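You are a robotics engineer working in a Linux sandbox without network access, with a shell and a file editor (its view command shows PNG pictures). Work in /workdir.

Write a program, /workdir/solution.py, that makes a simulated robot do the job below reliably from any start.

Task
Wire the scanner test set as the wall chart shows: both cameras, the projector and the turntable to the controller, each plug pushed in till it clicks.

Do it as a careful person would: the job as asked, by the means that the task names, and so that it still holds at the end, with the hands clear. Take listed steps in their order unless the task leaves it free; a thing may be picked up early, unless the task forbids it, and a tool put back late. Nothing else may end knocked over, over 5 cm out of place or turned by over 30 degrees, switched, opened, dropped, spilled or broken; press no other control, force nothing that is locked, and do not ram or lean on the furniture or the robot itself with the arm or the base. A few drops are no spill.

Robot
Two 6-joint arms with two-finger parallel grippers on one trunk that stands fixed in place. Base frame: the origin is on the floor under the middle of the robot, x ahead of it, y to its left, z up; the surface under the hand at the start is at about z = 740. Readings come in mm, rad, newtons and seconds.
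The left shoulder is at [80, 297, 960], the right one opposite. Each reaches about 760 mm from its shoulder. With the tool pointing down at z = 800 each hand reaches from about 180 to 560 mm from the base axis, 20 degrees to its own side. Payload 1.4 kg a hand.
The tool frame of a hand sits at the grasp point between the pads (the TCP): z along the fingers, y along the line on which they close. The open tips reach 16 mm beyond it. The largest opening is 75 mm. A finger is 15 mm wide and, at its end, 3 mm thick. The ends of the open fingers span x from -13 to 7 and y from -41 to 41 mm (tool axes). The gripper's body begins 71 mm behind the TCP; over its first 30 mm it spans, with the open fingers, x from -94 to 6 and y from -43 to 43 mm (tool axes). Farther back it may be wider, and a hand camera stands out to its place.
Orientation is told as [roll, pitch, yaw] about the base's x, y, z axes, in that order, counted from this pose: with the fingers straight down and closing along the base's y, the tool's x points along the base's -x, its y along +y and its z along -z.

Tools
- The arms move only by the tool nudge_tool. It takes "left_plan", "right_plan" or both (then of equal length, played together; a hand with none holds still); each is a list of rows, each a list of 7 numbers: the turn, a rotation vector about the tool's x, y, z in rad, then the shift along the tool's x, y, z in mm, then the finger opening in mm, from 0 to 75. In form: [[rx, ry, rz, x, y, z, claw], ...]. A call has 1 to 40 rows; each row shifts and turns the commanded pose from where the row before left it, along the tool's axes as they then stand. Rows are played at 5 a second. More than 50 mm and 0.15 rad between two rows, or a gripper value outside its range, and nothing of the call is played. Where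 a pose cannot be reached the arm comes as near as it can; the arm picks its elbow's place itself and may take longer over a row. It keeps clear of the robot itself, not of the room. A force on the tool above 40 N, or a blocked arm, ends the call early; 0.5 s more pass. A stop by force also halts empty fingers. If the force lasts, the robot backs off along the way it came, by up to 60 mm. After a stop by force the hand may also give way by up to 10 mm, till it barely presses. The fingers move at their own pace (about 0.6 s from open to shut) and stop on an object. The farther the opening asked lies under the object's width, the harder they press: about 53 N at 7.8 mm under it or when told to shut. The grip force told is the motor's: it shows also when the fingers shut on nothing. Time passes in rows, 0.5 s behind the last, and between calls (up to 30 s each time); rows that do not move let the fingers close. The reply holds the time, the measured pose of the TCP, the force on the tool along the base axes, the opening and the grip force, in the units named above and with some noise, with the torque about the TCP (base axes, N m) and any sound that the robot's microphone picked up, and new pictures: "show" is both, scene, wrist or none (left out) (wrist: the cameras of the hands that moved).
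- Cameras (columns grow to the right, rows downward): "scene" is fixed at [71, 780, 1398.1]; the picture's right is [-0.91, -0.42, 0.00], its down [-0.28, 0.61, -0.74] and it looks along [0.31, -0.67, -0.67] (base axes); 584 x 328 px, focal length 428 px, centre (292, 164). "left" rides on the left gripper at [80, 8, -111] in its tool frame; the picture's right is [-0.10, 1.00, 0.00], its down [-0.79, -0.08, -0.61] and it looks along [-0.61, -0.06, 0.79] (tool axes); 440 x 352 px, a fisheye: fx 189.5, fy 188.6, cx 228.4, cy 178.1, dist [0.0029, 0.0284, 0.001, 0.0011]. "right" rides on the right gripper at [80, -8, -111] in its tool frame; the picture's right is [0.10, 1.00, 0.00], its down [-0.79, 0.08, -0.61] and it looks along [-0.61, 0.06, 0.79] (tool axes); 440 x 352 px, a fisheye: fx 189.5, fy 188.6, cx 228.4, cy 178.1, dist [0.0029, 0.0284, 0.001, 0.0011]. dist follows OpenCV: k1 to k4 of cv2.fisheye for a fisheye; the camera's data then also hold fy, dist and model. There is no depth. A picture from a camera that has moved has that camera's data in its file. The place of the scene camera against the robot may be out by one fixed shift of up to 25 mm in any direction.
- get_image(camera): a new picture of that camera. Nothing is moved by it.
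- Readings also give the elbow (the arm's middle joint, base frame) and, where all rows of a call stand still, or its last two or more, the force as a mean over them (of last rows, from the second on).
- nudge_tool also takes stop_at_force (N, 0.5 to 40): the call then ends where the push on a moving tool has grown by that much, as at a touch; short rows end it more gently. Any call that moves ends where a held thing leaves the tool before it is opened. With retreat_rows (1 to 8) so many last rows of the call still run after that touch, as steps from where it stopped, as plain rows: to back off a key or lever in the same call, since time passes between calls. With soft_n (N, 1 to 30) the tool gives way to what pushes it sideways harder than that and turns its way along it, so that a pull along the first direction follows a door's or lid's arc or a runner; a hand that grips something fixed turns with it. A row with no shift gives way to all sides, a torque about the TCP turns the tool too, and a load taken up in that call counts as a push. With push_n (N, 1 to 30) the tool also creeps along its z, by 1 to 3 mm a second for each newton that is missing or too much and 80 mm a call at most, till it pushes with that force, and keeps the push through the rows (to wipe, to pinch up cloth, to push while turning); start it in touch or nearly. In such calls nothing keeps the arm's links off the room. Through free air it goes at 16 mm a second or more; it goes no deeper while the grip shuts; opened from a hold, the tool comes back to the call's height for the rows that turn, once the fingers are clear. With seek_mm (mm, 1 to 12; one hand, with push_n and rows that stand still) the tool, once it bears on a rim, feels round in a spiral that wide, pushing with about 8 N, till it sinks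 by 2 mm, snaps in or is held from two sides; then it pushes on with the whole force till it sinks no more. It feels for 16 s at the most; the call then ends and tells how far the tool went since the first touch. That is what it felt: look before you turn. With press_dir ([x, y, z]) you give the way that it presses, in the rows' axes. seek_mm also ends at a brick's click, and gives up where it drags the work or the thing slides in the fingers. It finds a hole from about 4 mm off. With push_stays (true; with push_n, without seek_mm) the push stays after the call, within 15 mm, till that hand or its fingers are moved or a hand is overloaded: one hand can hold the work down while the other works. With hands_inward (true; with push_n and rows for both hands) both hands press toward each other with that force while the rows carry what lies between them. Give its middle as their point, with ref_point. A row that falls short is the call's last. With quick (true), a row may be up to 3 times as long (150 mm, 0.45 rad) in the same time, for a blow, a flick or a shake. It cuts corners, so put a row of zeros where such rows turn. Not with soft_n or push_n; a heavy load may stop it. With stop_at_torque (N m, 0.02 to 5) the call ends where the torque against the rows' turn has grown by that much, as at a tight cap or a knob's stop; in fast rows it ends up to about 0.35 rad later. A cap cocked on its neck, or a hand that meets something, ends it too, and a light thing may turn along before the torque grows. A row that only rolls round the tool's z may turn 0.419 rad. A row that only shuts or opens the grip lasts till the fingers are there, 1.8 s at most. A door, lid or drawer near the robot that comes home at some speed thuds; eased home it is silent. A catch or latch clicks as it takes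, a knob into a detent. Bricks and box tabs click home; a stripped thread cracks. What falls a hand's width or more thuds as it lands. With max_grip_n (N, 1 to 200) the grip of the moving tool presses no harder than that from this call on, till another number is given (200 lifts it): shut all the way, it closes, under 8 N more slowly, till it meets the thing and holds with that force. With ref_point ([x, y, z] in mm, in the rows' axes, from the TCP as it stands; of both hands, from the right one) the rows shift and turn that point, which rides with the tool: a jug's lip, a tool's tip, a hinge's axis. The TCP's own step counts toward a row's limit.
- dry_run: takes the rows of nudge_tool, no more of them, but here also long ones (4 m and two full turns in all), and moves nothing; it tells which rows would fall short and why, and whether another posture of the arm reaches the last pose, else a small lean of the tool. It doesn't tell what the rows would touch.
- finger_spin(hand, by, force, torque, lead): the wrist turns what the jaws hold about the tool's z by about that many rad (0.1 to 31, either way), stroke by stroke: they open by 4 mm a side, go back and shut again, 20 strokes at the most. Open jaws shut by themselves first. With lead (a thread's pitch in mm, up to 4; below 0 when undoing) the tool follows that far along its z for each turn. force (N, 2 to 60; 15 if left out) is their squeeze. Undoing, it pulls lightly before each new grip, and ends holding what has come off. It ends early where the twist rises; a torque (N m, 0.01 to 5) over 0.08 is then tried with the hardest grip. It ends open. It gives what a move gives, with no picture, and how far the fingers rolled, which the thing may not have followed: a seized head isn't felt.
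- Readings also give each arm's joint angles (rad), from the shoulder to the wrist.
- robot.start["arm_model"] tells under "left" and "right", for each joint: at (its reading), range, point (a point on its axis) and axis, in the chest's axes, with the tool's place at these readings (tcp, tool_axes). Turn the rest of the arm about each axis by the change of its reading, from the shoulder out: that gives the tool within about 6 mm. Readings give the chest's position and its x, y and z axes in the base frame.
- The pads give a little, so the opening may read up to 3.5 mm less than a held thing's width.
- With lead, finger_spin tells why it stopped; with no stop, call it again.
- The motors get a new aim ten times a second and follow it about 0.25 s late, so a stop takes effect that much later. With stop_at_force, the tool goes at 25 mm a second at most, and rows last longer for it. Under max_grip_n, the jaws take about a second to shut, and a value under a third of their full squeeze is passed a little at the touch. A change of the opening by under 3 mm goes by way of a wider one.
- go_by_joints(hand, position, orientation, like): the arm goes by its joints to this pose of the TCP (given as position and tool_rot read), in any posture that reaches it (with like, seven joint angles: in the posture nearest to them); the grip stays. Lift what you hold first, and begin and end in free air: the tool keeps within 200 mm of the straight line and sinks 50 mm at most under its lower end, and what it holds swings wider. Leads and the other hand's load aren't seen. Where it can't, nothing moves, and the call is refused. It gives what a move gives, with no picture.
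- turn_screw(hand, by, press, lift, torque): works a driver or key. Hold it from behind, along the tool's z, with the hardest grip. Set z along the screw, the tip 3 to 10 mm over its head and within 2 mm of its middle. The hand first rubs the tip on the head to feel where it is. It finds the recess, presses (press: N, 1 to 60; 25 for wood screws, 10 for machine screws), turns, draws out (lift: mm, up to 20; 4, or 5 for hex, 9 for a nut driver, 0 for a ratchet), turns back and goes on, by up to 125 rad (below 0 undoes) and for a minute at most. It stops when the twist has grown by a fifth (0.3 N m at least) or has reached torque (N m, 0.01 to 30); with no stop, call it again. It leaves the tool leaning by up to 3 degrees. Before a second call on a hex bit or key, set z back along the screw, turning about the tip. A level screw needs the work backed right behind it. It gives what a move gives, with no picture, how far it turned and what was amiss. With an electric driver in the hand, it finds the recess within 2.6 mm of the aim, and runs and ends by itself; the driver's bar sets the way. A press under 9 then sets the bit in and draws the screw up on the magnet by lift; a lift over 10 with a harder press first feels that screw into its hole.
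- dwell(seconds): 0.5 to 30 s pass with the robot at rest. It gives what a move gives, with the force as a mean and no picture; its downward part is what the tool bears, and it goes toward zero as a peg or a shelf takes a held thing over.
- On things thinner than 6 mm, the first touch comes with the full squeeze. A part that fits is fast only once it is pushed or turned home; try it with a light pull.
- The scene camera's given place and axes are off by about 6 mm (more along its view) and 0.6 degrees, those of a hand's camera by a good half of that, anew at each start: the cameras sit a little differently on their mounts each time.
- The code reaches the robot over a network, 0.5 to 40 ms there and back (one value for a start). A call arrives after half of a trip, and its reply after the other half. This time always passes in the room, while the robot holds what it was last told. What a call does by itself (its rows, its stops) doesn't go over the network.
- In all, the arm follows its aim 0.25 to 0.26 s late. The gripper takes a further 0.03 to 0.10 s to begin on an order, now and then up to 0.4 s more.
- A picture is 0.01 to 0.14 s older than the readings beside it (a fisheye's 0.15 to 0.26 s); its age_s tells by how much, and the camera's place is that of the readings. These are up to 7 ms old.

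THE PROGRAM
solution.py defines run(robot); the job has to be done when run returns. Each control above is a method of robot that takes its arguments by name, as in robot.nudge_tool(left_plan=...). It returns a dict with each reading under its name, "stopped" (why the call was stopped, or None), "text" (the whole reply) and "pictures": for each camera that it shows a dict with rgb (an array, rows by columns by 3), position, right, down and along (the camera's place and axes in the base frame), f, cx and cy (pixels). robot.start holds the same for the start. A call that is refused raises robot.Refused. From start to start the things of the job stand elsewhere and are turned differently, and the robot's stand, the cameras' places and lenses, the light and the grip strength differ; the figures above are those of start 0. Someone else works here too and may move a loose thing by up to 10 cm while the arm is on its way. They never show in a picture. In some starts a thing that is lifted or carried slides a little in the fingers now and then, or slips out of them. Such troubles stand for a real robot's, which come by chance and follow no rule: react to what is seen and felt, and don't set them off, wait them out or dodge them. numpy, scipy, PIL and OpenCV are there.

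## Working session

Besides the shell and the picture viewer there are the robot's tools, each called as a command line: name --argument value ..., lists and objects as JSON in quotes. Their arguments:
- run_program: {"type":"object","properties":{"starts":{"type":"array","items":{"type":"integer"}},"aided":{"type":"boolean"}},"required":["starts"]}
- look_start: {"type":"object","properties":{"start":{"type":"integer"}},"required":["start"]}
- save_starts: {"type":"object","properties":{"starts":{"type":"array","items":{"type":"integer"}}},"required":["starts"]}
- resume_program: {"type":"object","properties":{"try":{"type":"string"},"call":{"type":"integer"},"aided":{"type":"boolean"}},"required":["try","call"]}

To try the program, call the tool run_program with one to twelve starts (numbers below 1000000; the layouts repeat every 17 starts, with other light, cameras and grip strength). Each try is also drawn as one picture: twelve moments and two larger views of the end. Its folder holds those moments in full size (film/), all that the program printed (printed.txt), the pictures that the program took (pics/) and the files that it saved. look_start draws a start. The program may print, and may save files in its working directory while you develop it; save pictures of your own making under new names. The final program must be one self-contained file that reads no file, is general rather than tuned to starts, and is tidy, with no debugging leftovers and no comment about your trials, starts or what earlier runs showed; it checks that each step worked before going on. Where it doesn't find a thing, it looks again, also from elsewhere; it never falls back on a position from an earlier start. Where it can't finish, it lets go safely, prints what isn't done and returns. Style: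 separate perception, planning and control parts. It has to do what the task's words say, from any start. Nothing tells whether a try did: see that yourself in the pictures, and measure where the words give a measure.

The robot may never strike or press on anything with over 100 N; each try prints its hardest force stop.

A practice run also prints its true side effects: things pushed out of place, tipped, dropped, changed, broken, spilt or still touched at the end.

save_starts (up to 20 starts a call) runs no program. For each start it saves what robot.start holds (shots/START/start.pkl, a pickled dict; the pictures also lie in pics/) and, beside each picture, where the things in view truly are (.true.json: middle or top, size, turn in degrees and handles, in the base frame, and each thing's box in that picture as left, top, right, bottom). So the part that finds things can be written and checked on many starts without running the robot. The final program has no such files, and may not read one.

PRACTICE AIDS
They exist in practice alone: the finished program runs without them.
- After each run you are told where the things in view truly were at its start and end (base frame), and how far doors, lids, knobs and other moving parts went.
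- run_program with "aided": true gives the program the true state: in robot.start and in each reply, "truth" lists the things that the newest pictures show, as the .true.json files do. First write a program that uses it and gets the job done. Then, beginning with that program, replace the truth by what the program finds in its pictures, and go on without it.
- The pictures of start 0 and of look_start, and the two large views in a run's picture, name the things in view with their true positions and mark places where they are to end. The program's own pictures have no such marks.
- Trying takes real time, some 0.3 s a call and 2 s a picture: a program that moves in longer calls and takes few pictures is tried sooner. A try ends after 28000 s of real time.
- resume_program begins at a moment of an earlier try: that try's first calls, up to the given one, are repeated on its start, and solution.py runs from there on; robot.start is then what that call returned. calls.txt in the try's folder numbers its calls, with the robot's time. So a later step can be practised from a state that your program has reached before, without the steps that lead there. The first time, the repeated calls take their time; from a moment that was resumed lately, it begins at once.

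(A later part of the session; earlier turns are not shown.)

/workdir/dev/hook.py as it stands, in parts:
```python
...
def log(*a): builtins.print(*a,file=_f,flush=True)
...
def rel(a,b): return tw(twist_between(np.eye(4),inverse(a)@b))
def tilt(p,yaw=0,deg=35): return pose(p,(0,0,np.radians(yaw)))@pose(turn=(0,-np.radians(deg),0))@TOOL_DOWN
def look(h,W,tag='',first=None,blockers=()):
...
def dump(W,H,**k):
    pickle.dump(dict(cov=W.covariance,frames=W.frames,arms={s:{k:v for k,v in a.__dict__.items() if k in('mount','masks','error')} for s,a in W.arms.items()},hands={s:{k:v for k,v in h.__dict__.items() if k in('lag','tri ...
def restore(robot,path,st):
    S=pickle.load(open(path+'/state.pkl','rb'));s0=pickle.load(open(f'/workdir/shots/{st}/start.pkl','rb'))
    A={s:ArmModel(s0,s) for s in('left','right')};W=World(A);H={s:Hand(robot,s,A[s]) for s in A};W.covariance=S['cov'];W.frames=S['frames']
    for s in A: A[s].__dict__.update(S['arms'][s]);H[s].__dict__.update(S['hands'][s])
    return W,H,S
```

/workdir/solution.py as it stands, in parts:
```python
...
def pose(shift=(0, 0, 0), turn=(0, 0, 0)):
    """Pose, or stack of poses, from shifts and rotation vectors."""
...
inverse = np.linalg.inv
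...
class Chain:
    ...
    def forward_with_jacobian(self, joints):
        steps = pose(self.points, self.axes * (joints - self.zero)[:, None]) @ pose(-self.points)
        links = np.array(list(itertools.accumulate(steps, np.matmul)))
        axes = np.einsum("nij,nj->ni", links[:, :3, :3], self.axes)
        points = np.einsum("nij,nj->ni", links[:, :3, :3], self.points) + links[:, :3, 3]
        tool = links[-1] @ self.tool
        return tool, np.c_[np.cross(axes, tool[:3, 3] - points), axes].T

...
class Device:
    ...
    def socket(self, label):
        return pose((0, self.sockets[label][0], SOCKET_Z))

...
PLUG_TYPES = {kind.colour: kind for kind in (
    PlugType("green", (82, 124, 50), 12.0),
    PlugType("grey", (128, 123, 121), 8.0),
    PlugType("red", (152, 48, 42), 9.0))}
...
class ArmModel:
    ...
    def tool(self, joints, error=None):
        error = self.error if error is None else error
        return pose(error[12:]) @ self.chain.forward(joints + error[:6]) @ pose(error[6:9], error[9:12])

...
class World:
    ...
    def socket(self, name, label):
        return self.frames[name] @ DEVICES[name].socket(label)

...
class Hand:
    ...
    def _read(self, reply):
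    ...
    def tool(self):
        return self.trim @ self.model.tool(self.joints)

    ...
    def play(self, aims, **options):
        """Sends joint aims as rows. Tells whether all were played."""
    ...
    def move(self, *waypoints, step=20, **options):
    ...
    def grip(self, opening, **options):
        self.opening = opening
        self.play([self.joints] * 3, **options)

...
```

```bash
cd /workdir; cat src/30_view.py src/40_world.py
```

```text
# ============================================================================
# Perception
# ============================================================================

LENS_RADIUS = 208           # px; the fisheye's picture is black beyond it
FINGER_TIP = (4.0, 14.5)    # tool x and z of the finger corner that the camera sees
UNSEEN_COST = 0.15
WORST_COST = 0.25


def colour_features(rgb):
    """Two colour ratios and a little brightness, so that shade changes them only slightly."""
    logs = np.log(np.asarray(rgb, np.float32) + 25)
    ratios = 0.5 * np.tanh(2 * (logs[..., ::2] - logs[..., 1:2]))
    return np.concatenate([ratios, 0.35 * logs.mean(-1, keepdims=True)], -1)


def sample(image, pixels, method=cv2.INTER_LINEAR):
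    flat = pixels.reshape(-1, 2).astype(np.float32)
    padded = np.zeros((len(flat) // 512 + 1, 512, 2), np.float32)
    padded.reshape(-1, 2)[:len(flat)] = flat
    values = cv2.remap(image, padded, None, method).reshape(padded.size // 2, -1)[:len(flat)]
    return values.reshape(pixels.shape[:-1] + image.shape[2:])


def disc(radius):
    return cv2.getStructuringElement(cv2.MORPH_ELLIPSE, (2 * radius + 1,) * 2)


class Lens:
    def __init__(self, picture):
        self.focal = np.array([picture["f"], picture["fy"]])
        self.centre = np.array([picture["cx"], picture["cy"]])
        self.dist = [float(k) for k in picture["dist"]]
        rows, columns = np.indices(picture["rgb"].shape[:2])
        self.lit = np.hypot(columns - self.centre[0], rows - self.centre[1]) < LENS_RADIUS

    def project(self, points):
        radius = np.hypot(points[..., 0], points[..., 1]) + 1e-9
        angle = np.minimum(np.arctan2(radius, points[..., 2]), 1.7)
        a2, (k1, k2, k3, k4) = angle * angle, self.dist
        scale = angle * (1 + a2 * (k1 + a2 * (k2 + a2 * (k3 + a2 * k4)))) / radius
        return points[..., :2] * scale[..., None] * self.focal + self.centre


def gripper_outline(rgb, lens):
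    """Mask of the dark gripper against the bare wall, and the pixels of its two tips."""
    grey = cv2.GaussianBlur(rgb.astype(np.float32).mean(2), (0, 0), 0.6)
    level = np.percentile(grey[lens.lit], [5, 60]).mean()
    fine = cv2.resize(np.where(lens.lit, grey, 255), None, fx=4, fy=4, interpolation=cv2.INTER_CUBIC)
    dark = cv2.morphologyEx((fine < level).astype(np.uint8), cv2.MORPH_OPEN, disc(7))
    _, labels, stats, _ = cv2.connectedComponentsWithStats(dark)
    gripper = labels == 1 + stats[1:, cv2.CC_STAT_AREA].argmax()
    pixels = (np.argwhere(gripper)[:, ::-1] - 1.5) / 4
    ends = pixels[pixels[:, 1] < pixels[:, 1].min() + 16]
    first = ends[:, 0] < (ends[:, 0].min() + ends[:, 0].max()) / 2
    tips = [end[end[:, 1] < end[:, 1].min() + 2].mean(0) for end in (ends[first], ends[~first])]
    return gripper[2::4, 2::4], np.array(tips)


def behind_box(eye, points, frame, box):
    """Which points are hidden from `eye` by a box (two corners in `frame`)."""
    local = inverse(frame)
    eye = carry(local, eye)
    hits = (box[:, None, :] - eye) / (carry(local, points) - eye + 1e-9)
    near, far = hits.min(0).max(1), hits.max(0).min(1)
    return (near < far) & (near < 1) & (far > 0)


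class View:
    """A hand camera's picture, with the best estimate of the camera's pose."""

    def __init__(self, rgb, lens, camera, gripper_mask):
        self.lens, self.camera = lens, camera
        hidden = cv2.dilate(gripper_mask.astype(np.uint8), disc(3)) > 0
        self.clear = (lens.lit & ~hidden).astype(np.float32)
        self.rgb = rgb.astype(np.float32)
        self.rgb *= BENCH_RGB / self._bench_colour()
        self.features = colour_features(cv2.GaussianBlur(self.rgb, (0, 0), 0.7))

    def _bench_colour(self):
        """The wooden bench top serves as the reference for brightness and colour cast."""
        colours = cv2.blur(self.rgb, (3, 3))[self.clear > 0]
        red, blue = colour_features(colours)[:, :2].T
        wood = (red > 0.03) & (red < 0.33) & (blue < -0.14) & (blue > -0.4) & (colours[:, 1] > 50)
        return np.median(colours[wood], axis=0) if wood.sum() > 500 else np.float32(BENCH_RGB)

    def pixels(self, points):
        return self.lens.project(carry(inverse(self.camera), points))

    def costs(self, patches, in_camera, clear=None):
        """How badly coloured points match the picture, for each of many poses in the camera's axes."""
        clear = self.clear if clear is None else clear
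        points, wanted = patches[:, :3].astype(np.float32), colour_features(patches[:, 3:])
        out = []
        for chunk in np.array_split(in_camera.astype(np.float32), len(in_camera) // 1000 + 1):
            pixels = self.lens.project(points @ chunk[:, :3, :3].transpose(0, 2, 1) + chunk[:, None, :3, 3])
            miss = np.minimum(np.linalg.norm(sample(self.features, pixels) - wanted, axis=-1), WORST_COST)
            out.append(UNSEEN_COST + ((miss - UNSEEN_COST) * sample(clear, pixels)).mean(1))
        return np.concatenate(out)

    def match_edges(self, edges, frame, reach, blockers=(), clear=None):
        """Looks for a body's edges within `reach` pixels of where they are expected."""
        eye = self.camera[:3, 3]
        local, outward, visible = edges.seen_from(carry(inverse(frame), eye))
        points = carry(frame, local)
        pixels = self.pixels(points)
        tangent = self.pixels(carry(frame, local + 0.1 * edges.along)) - pixels
        normal = unit(tangent[:, ::-1] * (-1, 1))
        scale = ((self.pixels(carry(frame, local + 0.1 * outward)) - pixels) * normal).sum(1) * 10
        normal *= np.sign(scale)[:, None]
        visible = visible & (abs(scale) > 0.3) & (sample(self.clear if clear is None else clear, pixels) > 0.99)
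        for blocker in blockers:
            visible &= ~behind_box(eye, points, *blocker)
        index = np.flatnonzero(visible)
        pixels, normal, scale = pixels[index], normal[index], abs(scale[index])
        steps, beside = edges.steps[index], unit(tangent[index])[:, None, None]

        offsets = span(reach + 0.5, 0.25)
        flanks = (edges.band[index] * scale)[:, None] * (-0.5, 0.5)
        lines = pixels[:, None, None] + (flanks[..., None] + offsets)[..., None] * normal[:, None, None]
        profile = sum(sample(self.rgb, lines + k * beside, cv2.INTER_CUBIC) for k in (-1, 0, 1)) / 3
        slope, offsets = profile[:, :, 4:] - profile[:, :, :-4], offsets[2:-2]
        strength = np.where(steps.any((1, 2))[:, None], np.einsum("nfsc,nfc->ns", slope, steps),
                            np.linalg.norm(slope[:, 0], axis=2))
        rows = np.arange(len(index))
        peak = (strength * (1 - 0.3 * (offsets / reach) ** 2)).argmax(1)
        top = strength[rows, peak]
        crest = np.maximum(strength - 0.6 * top[:, None], 0) * (abs(offsets - offsets[peak, None]) < 1.3)
        shift = (crest * offsets).sum(1) / (crest.sum(1) + 1e-9)
        found = (top > 4) & (peak > 0) & (peak < len(offsets) - 1)
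        return Matches(index[found], local[index][found], normal[found],
                       ((pixels * normal).sum(1) + shift)[found], top[found], scale[found], len(index))


class Matches:
    """Edge points of one body and the picture lines (normal . pixel = level) they were found on."""

    def __init__(self, index, local, normal, level, strength, scale, sought):
        self.index, self.local, self.normal, self.level = index, local, normal, level
        self.strength, self.scale, self.sought = strength, scale, sought

    def linearise(self, view, frame):
        """Misses in pixels, and their change with a twist of the body and of the camera."""
        points = carry(frame, self.local)
        level = (view.pixels(points) * self.normal).sum(1)
        slope = np.stack([(view.pixels(points + step) * self.normal).sum(1) - level
                          for step in np.eye(3) * 0.01], 1) * 100
        body = np.c_[slope, np.cross(points - frame[:3, 3], slope)]
        camera = -np.c_[slope, np.cross(points - view.camera[:3, 3], slope)]
        return self.level - level, body, camera


def robust_weights(misses, reach):
    return 1 / (1 + (misses / (reach / 5)) ** 2) / 0.6 ** 2


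def narrow_down(cost_of, covariance, count=600, rounds=3):
    """Random search that closes in on the twist of least cost, within a given uncertainty."""
    random = np.random.default_rng(0)
    information, best, spread = inverse(covariance), np.zeros(6), covariance
    for _ in range(rounds):
        twists = np.vstack([best, random.multivariate_normal(best, spread, count, method="cholesky")])
        costs = cost_of(twists) + 0.0004 * ((twists @ information) * twists).sum(1)
        elite = twists[np.argsort(costs)[:count // 20]]
        best, spread = elite[0], np.cov(elite.T) + 0.02 * spread
    return best


class ArmModel:
    """Where a hand and its camera truly are, given the motor readings."""

    ERROR_SPREAD = np.r_[np.radians([0.8, 1, 1, 3.5, 2.5, 2.5]), [4] * 3, np.radians([0.6] * 3), [1.5] * 3]
    PLAY_SPREAD = np.array([4, 2, 2, 4, 4, 4]) / 1000

    def __init__(self, start, side):
        picture = start["pictures"][side]
        self.chain = Chain(start["arm_model"][side], np.array(start["chest position"]))
        self.lens = Lens(picture)
        camera = pose_from_axes(picture["position"], [picture[axis] for axis in ("right", "down", "along")])
        self.mount = inverse(self.chain.tool) @ camera
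        self.masks = {}
        self.error = np.zeros(15)   # joint offsets, twist of the hand, shift of the arm's foot

    def calibrate_mount(self, shots):
        """Finds the camera's place on the hand from (opening, rgb) pictures of the fingers."""
        openings = np.array([opening for opening, _ in shots])
        masks, tips = zip(*(gripper_outline(rgb, self.lens) for _, rgb in shots))

        def misses(values):
            points = [[(FINGER_TIP[0], side * (opening / 2 + values[3]), FINGER_TIP[1]) for side in (-1, 1)]
                      for opening in openings]
            seen = self.lens.project(carry(inverse(pose(values[:3]) @ self.mount), points))
            return np.r_[(seen - tips).ravel(), values[3] - 2.1]

        fit = least_squares(misses, (0, 0, 0, 2.1))
        if abs(fit.fun).max() > 2 or abs(fit.x).max() > 20:
            return False
        self.mount = pose(fit.x[:3]) @ self.mount
        self.masks = dict(zip(openings, masks))
        return True

    def mask(self, opening):
        nearest = sorted(self.masks, key=lambda known: abs(known - opening))[0]
        grown = np.ones((1, 2 * int(0.7 * abs(nearest - opening)) + 1), np.uint8)
        return cv2.dilate(self.masks[nearest].astype(np.uint8), grown)

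    def tool(self, joints, error=None):
        error = self.error if error is None else error
        return pose(error[12:]) @ self.chain.forward(joints + error[:6]) @ pose(error[6:9], error[9:12])

    def joints_for(self, tool, near):
        error = self.error
        goal = pose(-error[12:]) @ tool @ inverse(pose(error[6:9], error[9:12]))
        return self.chain.solve(goal, near + error[:6]) - error[:6]

    def camera_jacobian(self, joints):
        camera = self.tool(joints) @ self.mount
        return np.transpose([twist_between(camera, self.tool(joints, self.error + step) @ self.mount)
                             for step in np.eye(15) * 1e-4]) * 1e4


class World:
    """A Kalman filter over both arms' errors and the devices' places (x, y, yaw)."""

    PLANAR = [0, 1, 5]
    UNKNOWN = np.array([30, 30, 0.15])

    def __init__(self, arms):
        self.arms = arms
        self.slot = {side: np.arange(15) + 15 * k for k, side in enumerate(arms)}
        self.slot.update({name: np.arange(3) + 30 + 3 * k for k, name in enumerate(DEVICES)})
        self.covariance = np.diag(np.r_[np.tile(ArmModel.ERROR_SPREAD, 2), np.tile(self.UNKNOWN, 5)] ** 2)
        self.frames = {}

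    def socket(self, name, label):
        return self.frames[name] @ DEVICES[name].socket(label)

    def loosen(self, name, spread):
        """Allows for a device having moved by about this much."""
        self.covariance[self.slot[name], self.slot[name]] += np.square(spread)

    def blockers(self, but=None):
        return [(frame, DEVICES[name].box) for name, frame in self.frames.items() if name != but]

    def _prior(self, side, joints):
        """How the camera's twist and the devices' places depend on the state, and their covariance."""
        jacobian = self.arms[side].camera_jacobian(joints)
        link = np.zeros((21, 45))
        link[:6, self.slot[side]] = jacobian
        link[6:, 30:] = np.eye(15)
        covariance = link @ self.covariance @ link.T
        play = jacobian[:, :6] * ArmModel.PLAY_SPREAD
        covariance[:6, :6] += play @ play.T + np.diag([0.3] * 3 + [0.001] * 3) ** 2
        return link, covariance

    def discover(self, view, side, joints, names):
        """First guess of the camera's pose and of the named devices, searched all over the bench."""
        to_camera, sighted = inverse(view.camera), {}
        for name in names:
            frame = pose((view.camera[0, 3] + 300, view.camera[1, 3], BENCH_Z))
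            for grid in (twist_grid(span(80, 40), span(480, 6), span(60, 6)),
                         twist_grid(span(30, 10), span(24, 3), span(21, 3), roll=span(4, 4), yaw=span(10, 10))):
                frames = moved(frame, grid)
                frame = frames[view.costs(DEVICES[name].patches, to_camera @ frames).argmin()]
            sighted[name] = carry(to_camera @ frame, (0, 0, SOCKET_Z))

        def standing(cameras, name):
            if name in self.frames:
                return self.frames[name]
            rays = cameras[..., :3, :3] @ sighted[name]
            length = (BENCH_Z + SOCKET_Z - cameras[..., 2:3, 3]) / rays[..., 2:]
            return pose(cameras[..., :3, 3] + length * rays - (0, 0, SOCKET_Z))

        def cost_of(twists):
            cameras = moved(view.camera, twists)
            return sum(view.costs(DEVICES[name].patches, inverse(cameras) @ standing(cameras, name))
                       for name in {*names, *self.frames})

        view.camera = moved(view.camera, narrow_down(cost_of, self._prior(side, joints)[1][:6, :6], 3000))
        for name in names:
            self.relocate(view, name, standing(view.camera, name), 12)

    def relocate(self, view, name, near, reach):
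        frames = moved(near, twist_grid(span(reach, 4), span(reach, 3), yaw=span(20, 5)))
        costs = view.costs(DEVICES[name].patches, inverse(view.camera) @ frames)
        self.frames[name] = frames[costs.argmin()]
        self.loosen(name, self.UNKNOWN)

    def align(self, view, side, joints):
        """Coarse pose of the camera, from the colours of the known devices."""
        patches = np.vstack([np.c_[carry(frame, DEVICES[name].patches[:, :3]), DEVICES[name].patches[:, 3:]]
                             for name, frame in self.frames.items()])
        twist = narrow_down(lambda twists: 3 * view.costs(patches, inverse(moved(view.camera, twists))),
                            2 * self._prior(side, joints)[1][:6, :6])
        view.camera = moved(view.camera, twist)

    def refine(self, view, side, joints, blockers=()):
        """Fits the camera and the devices to the picture's edges; tells each device's share of hits."""
        arm = self.arms[side]
        for name in self.frames:
            self.loosen(name, (0.2, 0.2, 0.001))
        link, covariance = self._prior(side, joints)
        expected, information = arm.tool(joints) @ arm.mount, inverse(covariance)
        change = np.r_[twist_between(expected, view.camera), np.zeros(15)]
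        frames, support = dict(self.frames), {}
        for reach in (4, 4, 3, 3, 2, 2):
            normal, gradient = information.copy(), -information @ change
            for name, frame in frames.items():
                edges, columns = DEVICES[name].edges, np.r_[:6, self.slot[name] - 24]
                matches = view.match_edges(edges, frame, reach, [*self.blockers(name), *blockers])
                misses, body, camera = matches.linearise(view, frame)
                jacobian = np.c_[camera, body[:, self.PLANAR]]
                weights = edges.weight[matches.index] * robust_weights(misses, reach)
                normal[np.ix_(columns, columns)] += jacobian.T @ (jacobian * weights[:, None])
                gradient[columns] += jacobian.T @ (weights * misses)
                support[name] = int((abs(misses) < 0.6).sum()), matches.sought
            change += np.linalg.solve(normal, gradient)
            view.camera = moved(expected, change[:6])
            for name, frame in self.frames.items():
                x, y, yaw = change[self.slot[name] - 24]
                frames[name] = moved(frame, (x, y, 0, 0, 0, yaw))
        view.support = support
        hits, sought = np.sum(list(support.values()), axis=0)
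        if hits < 40 or hits < 0.55 * sought:
            return False
        gain = self.covariance @ link.T @ information
        self.covariance -= gain @ (covariance - inverse(normal)) @ gain.T
        self.covariance = (self.covariance + self.covariance.T) / 2
        for other, model in self.arms.items():
            model.error = model.error + (gain @ change)[self.slot[other]]
        self.frames = frames
        return True


def fit_plug(view, kind, frame, spread, expected=None, blockers=(), clear=None, reaches=(3, 3, 2, 2, 1.5)):
    """Fits a plug's outline. `spread` is how far it may be from `expected`, as a twist in its own axes."""
    expected = frame if expected is None else expected
    own_axes = np.kron(np.eye(2), expected[:3, :3].T) / np.array(spread)[:, None]
    information = own_axes.T @ own_axes
    for reach in reaches:
        matches = view.match_edges(kind.edges, frame, reach, blockers, clear)
        misses, jacobian, _ = matches.linearise(view, frame)
        weights = kind.edges.weight[matches.index] * robust_weights(misses, reach)
        normal = information + jacobian.T @ (jacobian * weights[:, None])
        gradient = jacobian.T @ (weights * misses) + information @ twist_between(frame, expected)
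        frame = moved(frame, np.linalg.solve(normal, gradient))
    return frame, (abs(misses) < 0.6).sum() / max(matches.sought, 20)


def find_lying_plugs(view, world, kind):
    """Plugs of one kind that lie on the bench, as (cost, frame), best first."""
    eye, to_camera = view.camera[:3, 3], inverse(view.camera)
    spots = moved(pose((380, eye[1], BENCH_Z + PLUG_HALF[2])), twist_grid(span(210, 3), span(420, 3)))
    spots = spots[view.costs(kind.own_patches[[4, 7, 10, 13]], to_camera @ spots) < 0.14]
    for frame, box in world.blockers():
        spots = spots[~behind_box(eye, spots[:, :3, 3] + (0, 0, 8), frame, box + [(0, -15, 0), (300, 15, 40)])]
    if not len(spots):
        return []
    frames = (spots[:, None] @ pose(turn=twist_grid(yaw=span(120, 15))[:, 3:])).reshape(-1, 4, 4)
    costs, found = view.costs(kind.patches, to_camera @ frames), []
    while len(costs) and costs.min() < 0.14 and len(found) < 6:
        spot = frames[costs.argmin()]
        nearby = moved(spot, twist_grid(span(3, 1), span(3, 1), yaw=span(9, 3)))
        fine = view.costs(kind.patches, to_camera @ nearby)
        frame, share = fit_plug(view, kind, nearby[fine.argmin()], (3, 3, 0.05, 0.002, 0.002, 0.1))
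        found.append((fine.min(), share, frame))
        apart = np.linalg.norm(frames[:, :3, 3] - spot[:3, 3], axis=1) > 17
        frames, costs = frames[apart], costs[apart]
    return found
```

```bash
cd /workdir; cat src/60_hand.py dev/hook.py dev/e3.py dev/lib.py dev/data.py
```

```text
# ============================================================================
# Control
# ============================================================================

TOOL_DOWN = np.diag([-1.0, 1.0, -1.0, 1.0])
JOINT_LAG = np.array([6.5, 21, 19, 17, 14, 13]) / 1000     # rad by which friction holds each joint back
JOINT_SLACK = np.array([1.0, 1.0, 1.0, 1.5, 2, 4]) / 1000   # rad that are not worth a correction


def interpolate(start, end, step):
    twist = twist_between(start, end)
    count = int(max(np.linalg.norm(twist[:3]) / step, np.linalg.norm(twist[3:]) / 0.07)) + 1
    return list(moved(start, np.arange(1, count + 1)[:, None] / count * twist))


class Hand:
    """Moves one arm to true poses, leading each joint by the lag that its friction causes."""

    def __init__(self, robot, side, model):
        self.robot, self.side, self.model = robot, side, model
        self.lag = {1: JOINT_LAG.copy(), -1: JOINT_LAG.copy()}
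        self.trim = np.eye(4)
        self.opening = 75.0
        self._read(robot.start)
        self.aim = self.joints.copy()

    def _read(self, reply):
        chain = self.model.chain
        joints = np.array(reply[self.side + "_joint angles"])[chain.used]
        turn = Rotation.from_euler("xyz", reply[self.side + "_tool_rot"]).as_rotvec()
        tool, jacobian = chain.forward_with_jacobian(joints)
        miss = twist_between(tool, pose(reply[self.side + "_position"], turn) @ TOOL_DOWN)
        weight = 0.0006 / np.array([0.15] * 3 + [0.001] * 3)
        system = np.vstack([jacobian * weight[:, None], np.eye(6)])
        self.joints = joints + np.linalg.lstsq(system, np.r_[miss * weight, np.zeros(6)], rcond=None)[0]
        self.width = reply[self.side + "_width"]
        self.force = np.array(reply[self.side + "_contact_force"])
        self.reply = reply

    @property
    def tool(self):
        return self.trim @ self.model.tool(self.joints)

    def joints_for(self, tool, near=None):
        return self.model.joints_for(inverse(self.trim) @ tool, self.joints if near is None else near)

    def play(self, aims, **options):
        """Sends joint aims as rows. Tells whether all were played."""
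        rows, last = [], self.model.chain.forward(self.aim)
        for aim in aims:
            goal = self.model.chain.forward(aim)
            twist = twist_between(last, goal)
            count = int(max(np.linalg.norm(twist[:3]) / 48, np.linalg.norm(twist[3:]) / 0.14)) + 1
            for tool in moved(last, np.arange(1, count + 1)[:, None] / count * twist):
                step, last = inverse(last) @ tool, tool
                rows.append([*turn_of(step).tolist(), *step[:3, 3].tolist(), float(self.opening)])
        self.aim = aims[-1]
        for first in range(0, len(rows), 40):
            self._read(self.robot.nudge_tool(**{self.side + "_plan": rows[first:first + 40]}, **options))
            if self.reply["stopped"]:
                self.aim = self.joints.copy()
                return False
        return True

    def lead(self, direction):
        return np.where(direction > 0, self.lag[1], self.lag[-1]) * direction

    def follow(self, path, **options):
        """Runs through joint positions, each joint led in the direction in which it has to go."""
        start, aims, heading, at = self.joints, [], np.zeros(6), self.joints.copy()
        for joints in path:
            going = abs(joints - at) > JOINT_SLACK
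            heading[going], at[going] = np.sign(joints - at)[going], joints[going]
            aims.append(joints + self.lead(heading))
        done = self.play(aims, **options)
        for sign in (1, -1):
            behind = (self.aim - self.joints) * sign
            slid = (heading == sign) & ((self.joints - start) * sign > 0.004)
            slid &= done & (behind > 0) & (behind < 2 * JOINT_LAG)
            self.lag[sign][slid] += 0.4 * (behind - self.lag[sign])[slid]
        return done

    def move(self, *waypoints, step=20, **options):
        path, joints, last = [], self.joints, self.tool
        for waypoint in waypoints:
            for tool in interpolate(last, waypoint, step):
                joints = self.joints_for(tool, joints)
                path.append(joints)
            last = waypoint
        return self.follow(path, **options)

    def grip(self, opening, **options):
        self.opening = opening
        self.play([self.joints] * 3, **options)

    def picture(self):
        return self.robot.get_image(camera=self.side)["pictures"][self.side]["rgb"]

    def view(self):
        model = self.model
        return View(self.picture(), model.lens, self.tool @ model.mount, model.mask(self.width))


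import pickle, time, traceback, builtins, sys
np.set_printoptions(suppress=True,linewidth=200)
_f=open('log.txt','w'); VIEWS=[]
def log(*a): builtins.print(*a,file=_f,flush=True)
def tw(t): return (np.asarray(t)*[1,1,1,57.3,57.3,57.3]).round(1).tolist()
def rel(a,b): return tw(twist_between(np.eye(4),inverse(a)@b))
def tilt(p,yaw=0,deg=35): return pose(p,(0,0,np.radians(yaw)))@pose(turn=(0,-np.radians(deg),0))@TOOL_DOWN
def look(h,W,tag='',first=None,blockers=()):
    v=h.view();c0=v.camera
    if first: W.discover(v,h.side,h.joints,first)
    else: W.align(v,h.side,h.joints)
    ok=W.refine(v,h.side,h.joints,blockers)
    if ok: h.trim=v.camera@inverse(h.model.tool(h.joints)@h.model.mount)
    log('  look',len(VIEWS),tag,h.side[0],ok,tw(twist_between(c0,v.camera)),np.sum(list(v.support.values()),0))
    VIEWS.append(dict(tag=tag,side=h.side,rgb=v.rgb.clip(0,255).astype(np.uint8),camera=v.camera,mount=h.model.mount,frames=dict(W.frames),width=h.width,mask=h.model.mask(h.width)));v.rec=VIEWS[-1]
    return v
def run(robot):
    try: main(robot)
    except Exception: builtins.print(traceback.format_exc()[-700:])
    pickle.dump(VIEWS,open('views.pkl','wb'))
def setup(robot):
    A={s:ArmModel(robot.start,s) for s in('left','right')};W=World(A);H={s:Hand(robot,s,A[s]) for s in A}
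    for s,sg in(('left',1),('right',-1)):
        h=H[s];h.move(tilt((430,450*sg,1080),0,55),step=40);shots=[]
        for w in(75,36,17):
            h.grip(w);shots.append((h.width,h.picture()))
        m=A[s].mount;log('mount',A[s].calibrate_mount(shots),(A[s].mount-m)[:3,3].round(1))
    for s,sg in(('left',1),('right',-1)):
        h=H[s];h.move(tilt((340,200*sg,930),0,45),step=40)
        look(h,W,'first',list(DEVICES)[:3] if s=='left' else list(DEVICES)[3:])
    return W,H
def dump(W,H,**k):
    pickle.dump(dict(cov=W.covariance,frames=W.frames,arms={s:{k:v for k,v in a.__dict__.items() if k in('mount','masks','error')} for s,a in W.arms.items()},hands={s:{k:v for k,v in h.__dict__.items() if k in('lag','trim','opening','aim')} for s,h in H.items()},**k),open('state.pkl','wb'))
def restore(robot,path,st):
    S=pickle.load(open(path+'/state.pkl','rb'));s0=pickle.load(open(f'/workdir/shots/{st}/start.pkl','rb'))
    A={s:ArmModel(s0,s) for s in('left','right')};W=World(A);H={s:Hand(robot,s,A[s]) for s in A};W.covariance=S['cov'];W.frames=S['frames']
    for s in A: A[s].__dict__.update(S['arms'][s]);H[s].__dict__.update(S['hands'][s])
    return W,H,S
def main(robot):
    W,H=setup(robot);L,R=H['left'],H['right'];k=PLUG_TYPES['grey']
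    L.move(tilt((330,250,850),0,25));v=look(L,W,'leads')
    f=max([x for x in find_lying_plugs(v,W,k)][:2],key=lambda x:-x[2][1,3])[2];log('plug',rel(np.eye(4),f))
    G=tilt((-10,0,10));L.opening=36;L.move(f@pose((-5,0,35))@G);v=look(L,W,'hover')
    f=min(find_lying_plugs(v,W,k),key=lambda x:np.linalg.norm(x[2][:3,3]-f[:3,3]))[2];log('plug',rel(np.eye(4),f));v.rec['plug']=f
    R.opening=75;R.move(tilt(f[:3,3]+(-40,-130,60),65,35));look(R,W,'side')
    L.move(f@pose((0,0,17))@G,step=6);v=look(L,W,'low');log('err',rel(f,L.tool@inverse(G)));v.rec['plug']=f
    L.move(f@G,step=5);v=look(L,W,'down');log('err',rel(f,L.tool@inverse(G)),L.force);v.rec['plug']=f
    L.move(f@G,step=5);log('err',rel(f,L.tool@inverse(G)),L.force)
    L.grip(0);log(L.reply['text'][:400]);v=look(L,W,'gripped');log('err',rel(f,L.tool@inverse(G)));v.rec['plug']=f
    look(R,W,'side')
    hold=inverse(L.tool)@f
    S=W.socket('controller','LIGHT')
    R.move(tilt(S[:3,3]+(-75,-130,35),70,35))
    L.move(pose((0,0,30))@L.tool,S@pose((-15,0,0))@inverse(hold@k.tip),step=8);v=look(L,W,'front');v.rec['plug']=L.tool@hold
    f,sh=fit_plug(v,k,L.tool@hold,(2,2,2,.02,.05,.02));log('hold',rel(L.tool@hold,f),sh,L.width);hold=inverse(L.tool)@f
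    for g in(12,9,6,4,4):
        S=W.socket('controller','LIGHT');L.move(S@pose((-g,0,0))@inverse(hold@k.tip),step=3);log('kin',rel(S,L.tool@hold@k.tip));v=look(L,W,'near');v.rec['plug']=L.tool@hold
        f,sh=fit_plug(v,k,L.tool@hold,(2,2,2,.02,.05,.02));log('tip',rel(W.socket('controller','LIGHT'),L.tool@hold@k.tip),'hold',rel(L.tool@hold,f),sh)
    look(R,W,'side');dump(W,H,hold=hold)
import glob as _g
for _f in sorted(_g.glob('/workdir/src/*.py')): exec(compile(open(_f).read(),_f,'exec'))
import sys; sys.path[:0]=['/workdir','/workdir/dev']
from data import *; from mont import mont
np.set_printoptions(suppress=True,linewidth=200)
def readcam(p): return pose_from_axes(p['position'],[p['right'],p['down'],p['along']])
def devpose(d): return pose((d[0],d[1],740),(0,0,np.radians(d[2])))@pose((-54,0,0))
import json,glob,pickle,cv2,numpy as np
def truth(i):
    th={}
    for c in ['scene','left','right']:
        for t in json.load(open(f'/workdir/shots/{i%17}/pics/000_{c}.true.json'))['things']: th[(t['name'],tuple(t.get('centre',[0])))]=t
    return list(th.values())
NAMES=['red camera','fringe projector','scan controller','small turntable','black camera']
def devs(i):
    T={t['name']:t for t in truth(i)}
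    return np.array([[*T[n]['centre'][:2],T[n]['yaw']+90] if n in T else [np.nan]*3 for n in NAMES])
def pics(run):
    out=[]
    for f in sorted(glob.glob(f'/workdir/runs/{run}/pics/*.json')):
        if 'scene' in f or 'true' in f: continue
        p=json.load(open(f));p['rgb']=cv2.imread(f[:-4]+'png')[...,::-1].copy();p['n']=int(f.split('/')[-1].split('_')[0]);p['side']=f.split('_')[-1][:-5]
        out.append(p)
    return out
```

```bash
cd /workdir; cat mont.py; ls runs runs/005_start0 runs/005_start0/pics | head -80; tail -8 runs/005_start0/calls.txt | cut -c1-300; tail -30 runs/005_start0/log.txt | cut -c1-200
```

```text
import sys,cv2,numpy as np,glob
def mont(ims,cols,out,scale=1,interp=cv2.INTER_CUBIC):
    ims=[cv2.resize(i,None,fx=scale,fy=scale,interpolation=interp) for i in ims]
    h=max(i.shape[0] for i in ims);w=max(i.shape[1] for i in ims)
    rows=(len(ims)+cols-1)//cols
    M=np.zeros((rows*h,cols*w,3),np.uint8)
    for k,i in enumerate(ims): M[k//cols*h:k//cols*h+i.shape[0],k%cols*w:k%cols*w+i.shape[1]]=i
    cv2.imwrite(out,M[...,::-1])
runs:
002_start0
003_start1
003_start7
004_start11
005_start0

runs/005_start0:
calls.txt
film
film.png
log.txt
pics
printed.txt
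solution.py
state.pkl
views.pkl

runs/005_start0/pics:
000_left.json
000_left.png
000_right.json
000_right.png
000_scene.json
000_scene.png
003_left.json
003_left.png
006_left.json
006_left.png
008_left.json
008_left.png
012_right.json
012_right.png
014_right.json
014_right.png
016_right.json
016_right.png
018_left.json
018_left.png
021_right.json
021_right.png
023_left.json
023_left.png
025_left.json
025_left.png
028_right.json
028_right.png
030_left.json
030_left.png
032_left.json
032_left.png
036_left.json
036_left.png
037_right.json
037_right.png
040_left.json
040_left.png
042_left.json
042_left.png
045_left.json
045_left.png
047_left.json
047_left.png
049_left.json
049_left.png
051_left.json
051_left.png
052_right.json
052_right.png
39 40.0 s get_image
40 41.2 s nudge_tool
41 41.2 s get_image
42 42.3 s nudge_tool
43 42.3 s get_image
44 43.2 s nudge_tool
45 43.2 s get_image
46 43.5 s get_image
left_contact_force: [0.2, -0.2, -0.2]
left_mean force: [0.66, -0.67, -0.04]
left_torque: [0.03, 0.03, 0.01]
left_width: 17.2
left_gripper_force: 53.3
left_joint angles: [0.323, 0.431, 0.0, 2.429, -0.286, 1.758, 0.197]
left_elbow: [184.0, 259.0, 1200.1]
right_position: [358.0, 87.0, 810.3]
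right_tool_rot: [0.021
  look 7 gripped l True [-0.3, -0.1, -0.8, -0.0, 0.3, 0.2] [430 459]
err [-1.5, -0.9, -1.3, -0.0, 0.1, -0.0]
  look 8 side r True [-2.8, 2.0, -2.7, -1.0, 0.0, 1.9] [218 343]
  look 9 front l True [-1.5, -0.8, -0.5, -0.0, 0.2, -0.4] [429 470]
hold [0.5, 0.0, 0.6, -0.1, 1.1, 0.0] 0.7 17.2
kin [-14.7, 0.7, -2.4, 0.2, 0.8, -0.2]
  look 10 near l True [0.4, -0.3, -0.1, -0.0, -0.1, 0.3] [426 470]
tip [-14.0, 1.3, -2.0, 0.2, 0.7, 0.1] hold [-0.6, -0.0, -0.5, -0.1, -2.7, 0.0] 0.8636363636363636
kin [-7.2, -1.0, 1.5, -0.1, -0.4, 0.1]
  look 11 near l True [-2.2, 1.2, -0.1, 0.1, 0.4, 0.1] [429 466]
tip [-9.9, 0.5, 0.1, 0.0, 0.0, 0.2] hold [0.2, -0.0, 0.1, 0.0, 0.6, -0.0] 0.75
kin [-9.8, 0.5, -0.1, 0.4, 0.7, -0.2]
  look 12 near l True [2.3, -1.4, -0.0, -0.2, -0.6, 0.4] [418 461]
tip [-6.6, -0.4, 1.7, 0.2, 0.1, 0.1] hold [0.4, 0.0, 0.3, -0.1, 1.1, 0.1] 0.75
kin [-5.4, -0.6, 2.0, 0.2, 0.1, -0.1]
  look 13 near l True [-0.5, 0.4, 0.0, 0.2, 0.1, -0.1] [411 458]
tip [-5.7, -0.6, 1.7, 0.3, 0.2, -0.3] hold [0.4, 0.0, 0.3, -0.1, 1.2, 0.0] 0.8
kin [-5.9, -0.6, 1.5, 0.1, 0.3, -0.3]
  look 14 near l True [-0.0, 0.2, -0.0, 0.2, -0.1, -0.1] [410 458]
tip [-5.6, -0.5, 1.7, 0.3, 0.2, -0.4] hold [0.3, -0.0, 0.2, 0.0, 0.8, -0.0] 0.7
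  look 15 side r True [-0.9, 3.6, 0.2, 0.6, -0.4, -0.3] [258 357]
```

View /workdir/start0/pics/000_scene.png

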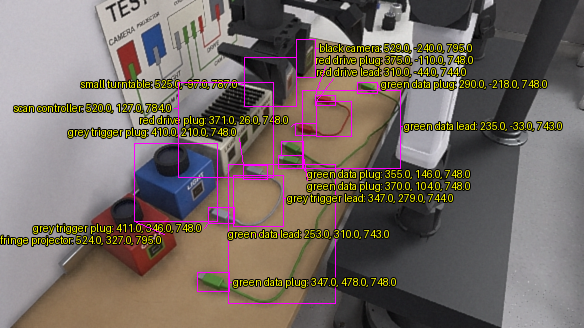

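```bash
cd /workdir; cat > dev/e4.py <<'E'
def extra(r):
    return {k:v for k,v in r.items() if not k.startswith(('left_','right_','chest')) and k not in('text','pictures','truth','time_s') and v}
def main(robot):
    W,H,S=restore(robot,'/workdir/runs/005_start0',0);L,R=H['left'],H['right'];k=PLUG_TYPES['grey'];hold=S['hold']
    So=W.socket('controller','LIGHT')
    def st(tag): log(tag,'tip',rel(So,L.tool@hold@k.tip),'F',L.force,'w',L.width,extra(L.reply))
    st('start')
    for x in (-2,1,4,7,10,13,16,20,25,30,35,40):
        L.move(So@pose((x,0,0))@inverse(hold@k.tip),step=50);st(x)
        if x in(4,10,20,40):
            v=look(L,W,'push');v.rec['plug']=L.tool@hold;log('   sock',rel(So,W.socket('controller','LIGHT')),'tip',rel(W.socket('controller','LIGHT'),L.tool@hold@k.tip));look(R,W,'side')
        if L.reply['stopped']: break
    log(L.reply['text'])
E
cat src/*.py dev/hook.py dev/e4.py > solution.py
```

```text
(no output)
```

resume_program --try "005_start0" --call 46 --aided true

```text
start 0: the program ran to its end; ended at 55 s after 20 calls; force stops 0; side effects: ts light lead a is still touched; picture: runs/006_start0/film.png
truly, at the start (base frame, mm): green data lead middle [253.0, 310.0, 743.0]; green data plug middle [355.0, 146.0, 748.0], turned -89.0 degrees; green data plug middle [347.0, 478.0, 748.0], turned -89.0 degrees; grey trigger lead middle [347.0, 279.0, 744.0]; grey trigger plug middle [410.0, 210.0, 748.0], turned -91.0 degrees; grey trigger plug middle [411.0, 346.0, 748.0], turned -91.0 degrees; red drive lead middle [310.0, -44.0, 744.0]; red drive plug middle [371.0, 26.0, 748.0], turned -88.0 degrees; red drive plug middle [375.0, -110.0, 748.0], turned -88.0 degrees; green data lead middle [235.0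, -33.0, 743.0]; green data plug middle [370.0, 104.0, 748.0], turned -104.0 degrees; green data plug middle [290.0, -218.0, 748.0], turned -104.0 degrees; small turntable middle [525.0, -97.0, 787.0], turned -85.0 degrees; fringe projector middle [524.0, 327.0, 795.0], turned -96.0 degrees; scan controller middle [520.0, 127.0, 784.0], turned -89.0 degrees; black camera middle [529.0, -240.0, 795.0], turned -90.0 degrees
truly, at the end (base frame, mm): green data lead middle [253.0, 310.0, 743.0]; green data plug middle [355.0, 146.0, 748.0], turned -89.0 degrees; green data plug middle [347.0, 478.0, 748.0], turned -89.0 degrees; grey trigger lead middle [367.0, 270.0, 759.0]; grey trigger plug middle [447.0, 210.0, 780.0], turned -90.0 degrees; grey trigger plug middle [412.0, 345.0, 748.0], turned -83.0 degrees; red drive lead middle [310.0, -44.0, 744.0]; red drive plug middle [371.0, 26.0, 748.0], turned -88.0 degrees; red drive plug middle [375.0, -110.0, 748.0], turned -88.0 degrees; green data lead middle [235.0, -33.0, 743.0]; green data plug middle [370.0, 104.0, 748.0], turned -104.0 degrees; green data plug middle [290.0, -218.0, 748.0], turned -104.0 degrees; scan controller middle [520.0, 127.0, 784.0], turned -89.0 degrees; fringe projector middle [524.0, 327.0, 795.0], turned -96.0 degrees; small turntable middle [525.0, -97.0, 787.0], turned -85.0 degrees; red camera middle [511.0, 469.0, 795.0], turned -101.0 degrees
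```

```bash
cd /workdir; cut -c1-260 runs/006_start0/log.txt
```

```text
start tip [-5.9, -0.5, 1.6, 0.3, 0.2, -0.4] F [-6.1 -0.8  7.4] w 17.2 {'arm_model': {'left': {'at': [0.1672, 0.09687, 0.0, 1.5214, 1.51879, 1.56905, 0.16441], 'range': [[-2.58309, 3.01942], [-1.53589, 2.05949], [0.0, 0.0], [0.03491, 3.05433], [-1.53589, 1.5358
-2 tip [-5.2, -0.5, 1.9, 0.4, 0.3, -0.3] F [-11.1   2.7   6.6] w 17.2 {"left joints allow a turn about the tool's z of": [0.698, -1.92]}
1 tip [-4.8, -0.3, 1.9, 0.5, 1.0, -0.2] F [-13.1   1.8   9.5] w 17.2 {"left joints allow a turn about the tool's z of": [0.873, -1.92]}
4 tip [-4.8, -0.1, 1.9, 0.7, 1.5, -0.3] F [-14.5   0.4   9.2] w 17.2 {"left joints allow a turn about the tool's z of": [0.873, -1.92]}
  look 0 push l True [-0.3, -0.1, 0.0, -0.1, 0.0, 0.0] [392 455]
   sock [-0.2, 0.2, 0.0, 0.0, 0.0, 0.0] tip [-5.0, -0.5, 1.8, 0.6, 1.6, -0.3]
  look 1 side r True [0.1, 0.7, -0.9, 0.0, -0.1, 0.0] [268 358]
7 tip [-3.1, 1.0, 1.8, 0.5, 1.6, -0.1] F [-14.1   2.5  10.3] w 16.9 {"left joints allow a turn about the tool's z of": [0.873, -1.92]}
10 tip [-2.6, 0.9, 2.0, 0.8, 2.0, -0.4] F [-16.2   1.9  12.1] w 16.9 {"left joints allow a turn about the tool's z of": [0.873, -1.92]}
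  look 2 push l True [-0.1, -0.0, -0.2, -0.2, 0.0, 0.1] [385 452]
   sock [0.3, 1.2, 0.0, 0.0, 0.0, 0.2] tip [-3.0, -0.2, 1.8, 0.7, 2.1, -0.5]
  look 3 side r True [0.3, 0.3, -0.2, 0.1, -0.1, 0.0] [268 358]
13 tip [-2.1, 1.9, 1.8, 1.0, 2.7, -0.2] F [-17.    2.5  12.1] w 16.9 {"left joints allow a turn about the tool's z of": [0.873, -1.92]}
16 tip [1.7, 1.7, 1.7, 1.1, 3.1, -0.3] F [-15.    2.8  12.5] w 16.9 {"left joints allow a turn about the tool's z of": [0.873, -1.92], 'heard': 'snap'}
20 tip [2.1, 1.8, 1.7, 1.3, 3.5, -0.4] F [-18.1   2.3  13.4] w 16.9 {"left joints allow a turn about the tool's z of": [1.047, -1.92]}
  look 4 push l True [0.2, 0.1, -0.2, 0.1, -0.0, -0.2] [373 441]
   sock [0.8, 1.5, 0.0, 0.0, 0.0, 0.2] tip [1.5, -0.1, 1.6, 1.4, 3.4, -0.8]
  look 5 side r True [0.2, 0.3, -0.1, -0.0, -0.1, 0.0] [278 359]
25 tip [2.8, 1.9, 1.4, 1.6, 4.3, -0.6] F [-19.3   2.   15.4] w 16.9 {"left joints allow a turn about the tool's z of": [1.047, -1.92]}
30 tip [2.9, 2.2, 1.1, 1.8, 5.4, -0.5] F [-22.2   2.5  16.5] w 16.9 {"left joints allow a turn about the tool's z of": [1.047, -1.92]}
35 tip [2.9, 2.6, 0.3, 1.6, 6.1, -0.7] F [-22.4   2.1  17.3] w 16.9 {"left joints allow a turn about the tool's z of": [1.222, -1.92]}
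40 tip [3.3, 3.2, -0.7, 1.9, 7.0, -0.7] F [-23.8   1.8  18.9] w 16.9 {"left joints allow a turn about the tool's z of": [1.222, -1.92]}
  look 6 push l True [-0.4, -0.6, 0.2, -0.2, 0.2, -0.1] [395 442]
   sock [1.3, 1.5, 0.0, 0.0, 0.0, 0.1] tip [1.3, 0.5, -1.0, 1.7, 7.1, -1.0]
  look 7 side r True [0.2, 0.2, -0.0, 0.1, -0.0, -0.0] [281 359]
time_s: 54.3
left_position: [436.7, 212.0, 788.7]
left_tool_rot: [0.089, -0.484, -0.068]
left_contact_force: [-23.8, 1.8, 18.9]
left_torque: [-0.15, -0.67, 0.17]
left_width: 16.9
left_gripper_force: 52.9
left_joint angles: [0.288, 0.461, 0.0, 2.112, 0.113, 1.761, 0.199]
left_elbow: [191.9, 261.0, 1196.0]
right_position: [391.4, 88.0, 826.3]
right_tool_rot: [0.019, -0.663, 1.213]
right_contact_force: [-5.0, -4.0, 0.6]
right_torque: [0.05, -0.07, -0.09]
right_width: 75.0
right_gripper_force: 0.0
right_joint angles: [0.805, 0.674, 0.0, 1.639, 0.215, 1.306, -0.33]
right_elbow: [188.0, -166.9, 1166.0]
left joints allow a turn about the tool's z of: [1.222, -1.92]
chest position: [-0.7, -0.1, 960.0]
chest axes: [[1.0, 0.0, 0.0007], [0.0, 1.0, 0.0001], [-0.0007, -0.0001, 1.0]]
```

```bash
cd /workdir; cat > dev/e4.py <<'E'
def extra(r):
    return {k:v for k,v in r.items() if k in('heard','stopped') and v}
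def main(robot):
    W,H,S=restore(robot,'/workdir/runs/005_start0',0);L,R=H['left'],H['right'];k=PLUG_TYPES['grey'];hold=S['hold']
    So=W.socket('controller','LIGHT');D=[]
    def st(tag):
        r=robot.dwell(seconds=0.5);h=extra(L.reply);L._read(r)
        log(tag,'tip',rel(So,L.tool@hold@k.tip),'F',L.force,'w',L.width,h,extra(r))
        D.append((L.aim.copy(),L.joints.copy(),np.r_[r['left_mean force'],r['left_torque']],L.model.chain.forward_with_jacobian(L.joints)[1]))
    def tr(side='wrist'):
        L.play([L.aim],show='both')
        for t in L.reply['truth']:
            if 'grey trigger plug' in t['name'] or 'controller' in t['name']: log({a:b for a,b in t.items() if a!='box'})
    st('start');tr()
    for x in (-2,4,10,14,18):
        L.move(So@pose((x,0,0))@inverse(hold@k.tip),step=50);st(x)
    L.play([L.joints]);st('relax');tr();v=look(L,W,'in');v.rec['plug']=L.tool@hold
    T=L.tool
    for x in(-2,-6,-10):
        L.move(pose((x,0,0))@T);st(('pull',x))
    L.play([L.joints]);st('relax');tr()
    L.grip(36);st('open');tr();look(L,W,'open')
    for d in((-15,0,0),(-15,30,0),(-15,-30,10),(-20,0,50)):
        L.move(pose(d)@T,step=8);L.grip(75);st(d);look(L,W,'back')
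    L.move(pose((-60,100,80))@T,step=20);st('away')
    for p,y in(((-40,-60,10),50),((-45,-30,10),30),((-45,0,10),0)):
        R.move(tilt(So[:3,3]+p,y,35));look(R,W,'side')
    pickle.dump(D,open('D.pkl','wb'))
E
cat src/*.py dev/hook.py dev/e4.py > solution.py
```

```text
(no output)
```

resume_program --try "005_start0" --call 46 --aided true

```text
start 0: the program ran to its end; ended at 91 s after 53 calls; force stops 0; side effects: none; picture: runs/007_start0/film.png
truly, at the start (base frame, mm): green data lead middle [253.0, 310.0, 743.0]; green data plug middle [355.0, 146.0, 748.0], turned -89.0 degrees; green data plug middle [347.0, 478.0, 748.0], turned -89.0 degrees; grey trigger lead middle [347.0, 279.0, 744.0]; grey trigger plug middle [410.0, 210.0, 748.0], turned -91.0 degrees; grey trigger plug middle [411.0, 346.0, 748.0], turned -91.0 degrees; red drive lead middle [310.0, -44.0, 744.0]; red drive plug middle [371.0, 26.0, 748.0], turned -88.0 degrees; red drive plug middle [375.0, -110.0, 748.0], turned -88.0 degrees; green data lead middle [235.0, -33.0, 743.0]; green data plug middle [370.0, 104.0, 748.0], turned -104.0 degrees; green data plug middle [290.0, -218.0, 748.0], turned -104.0 degrees; small turntable middle [525.0, -97.0, 787.0], turned -85.0 degrees; fringe projector middle [524.0, 327.0, 795.0], turned -96.0 degrees; scan controller middle [520.0, 127.0, 784.0], turned -89.0 degrees; black camera middle [529.0, -240.0, 795.0], turned -90.0 degrees
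truly, at the end (base frame, mm): green data lead middle [253.0, 310.0, 743.0]; green data plug middle [355.0, 146.0, 748.0], turned -89.0 degrees; green data plug middle [347.0, 478.0, 748.0], turned -89.0 degrees; grey trigger lead middle [367.0, 269.0, 759.0]; grey trigger plug middle [447.0, 210.0, 780.0], turned -89.0 degrees; grey trigger plug middle [412.0, 345.0, 748.0], turned -83.0 degrees; red drive lead middle [310.0, -44.0, 744.0]; red drive plug middle [371.0, 26.0, 748.0], turned -88.0 degrees; red drive plug middle [375.0, -110.0, 748.0], turned -88.0 degrees; green data lead middle [235.0, -33.0, 743.0]; green data plug middle [370.0, 104.0, 748.0], turned -104.0 degrees; green data plug middle [290.0, -218.0, 748.0], turned -104.0 degrees; scan controller middle [520.0, 127.0, 784.0], turned -89.0 degrees; fringe projector middle [524.0, 327.0, 795.0], turned -96.0 degrees; red camera middle [511.0, 469.0, 795.0], turned -101.0 degrees; small turntable middle [525.0, -97.0, 787.0], turned -85.0 degrees
```

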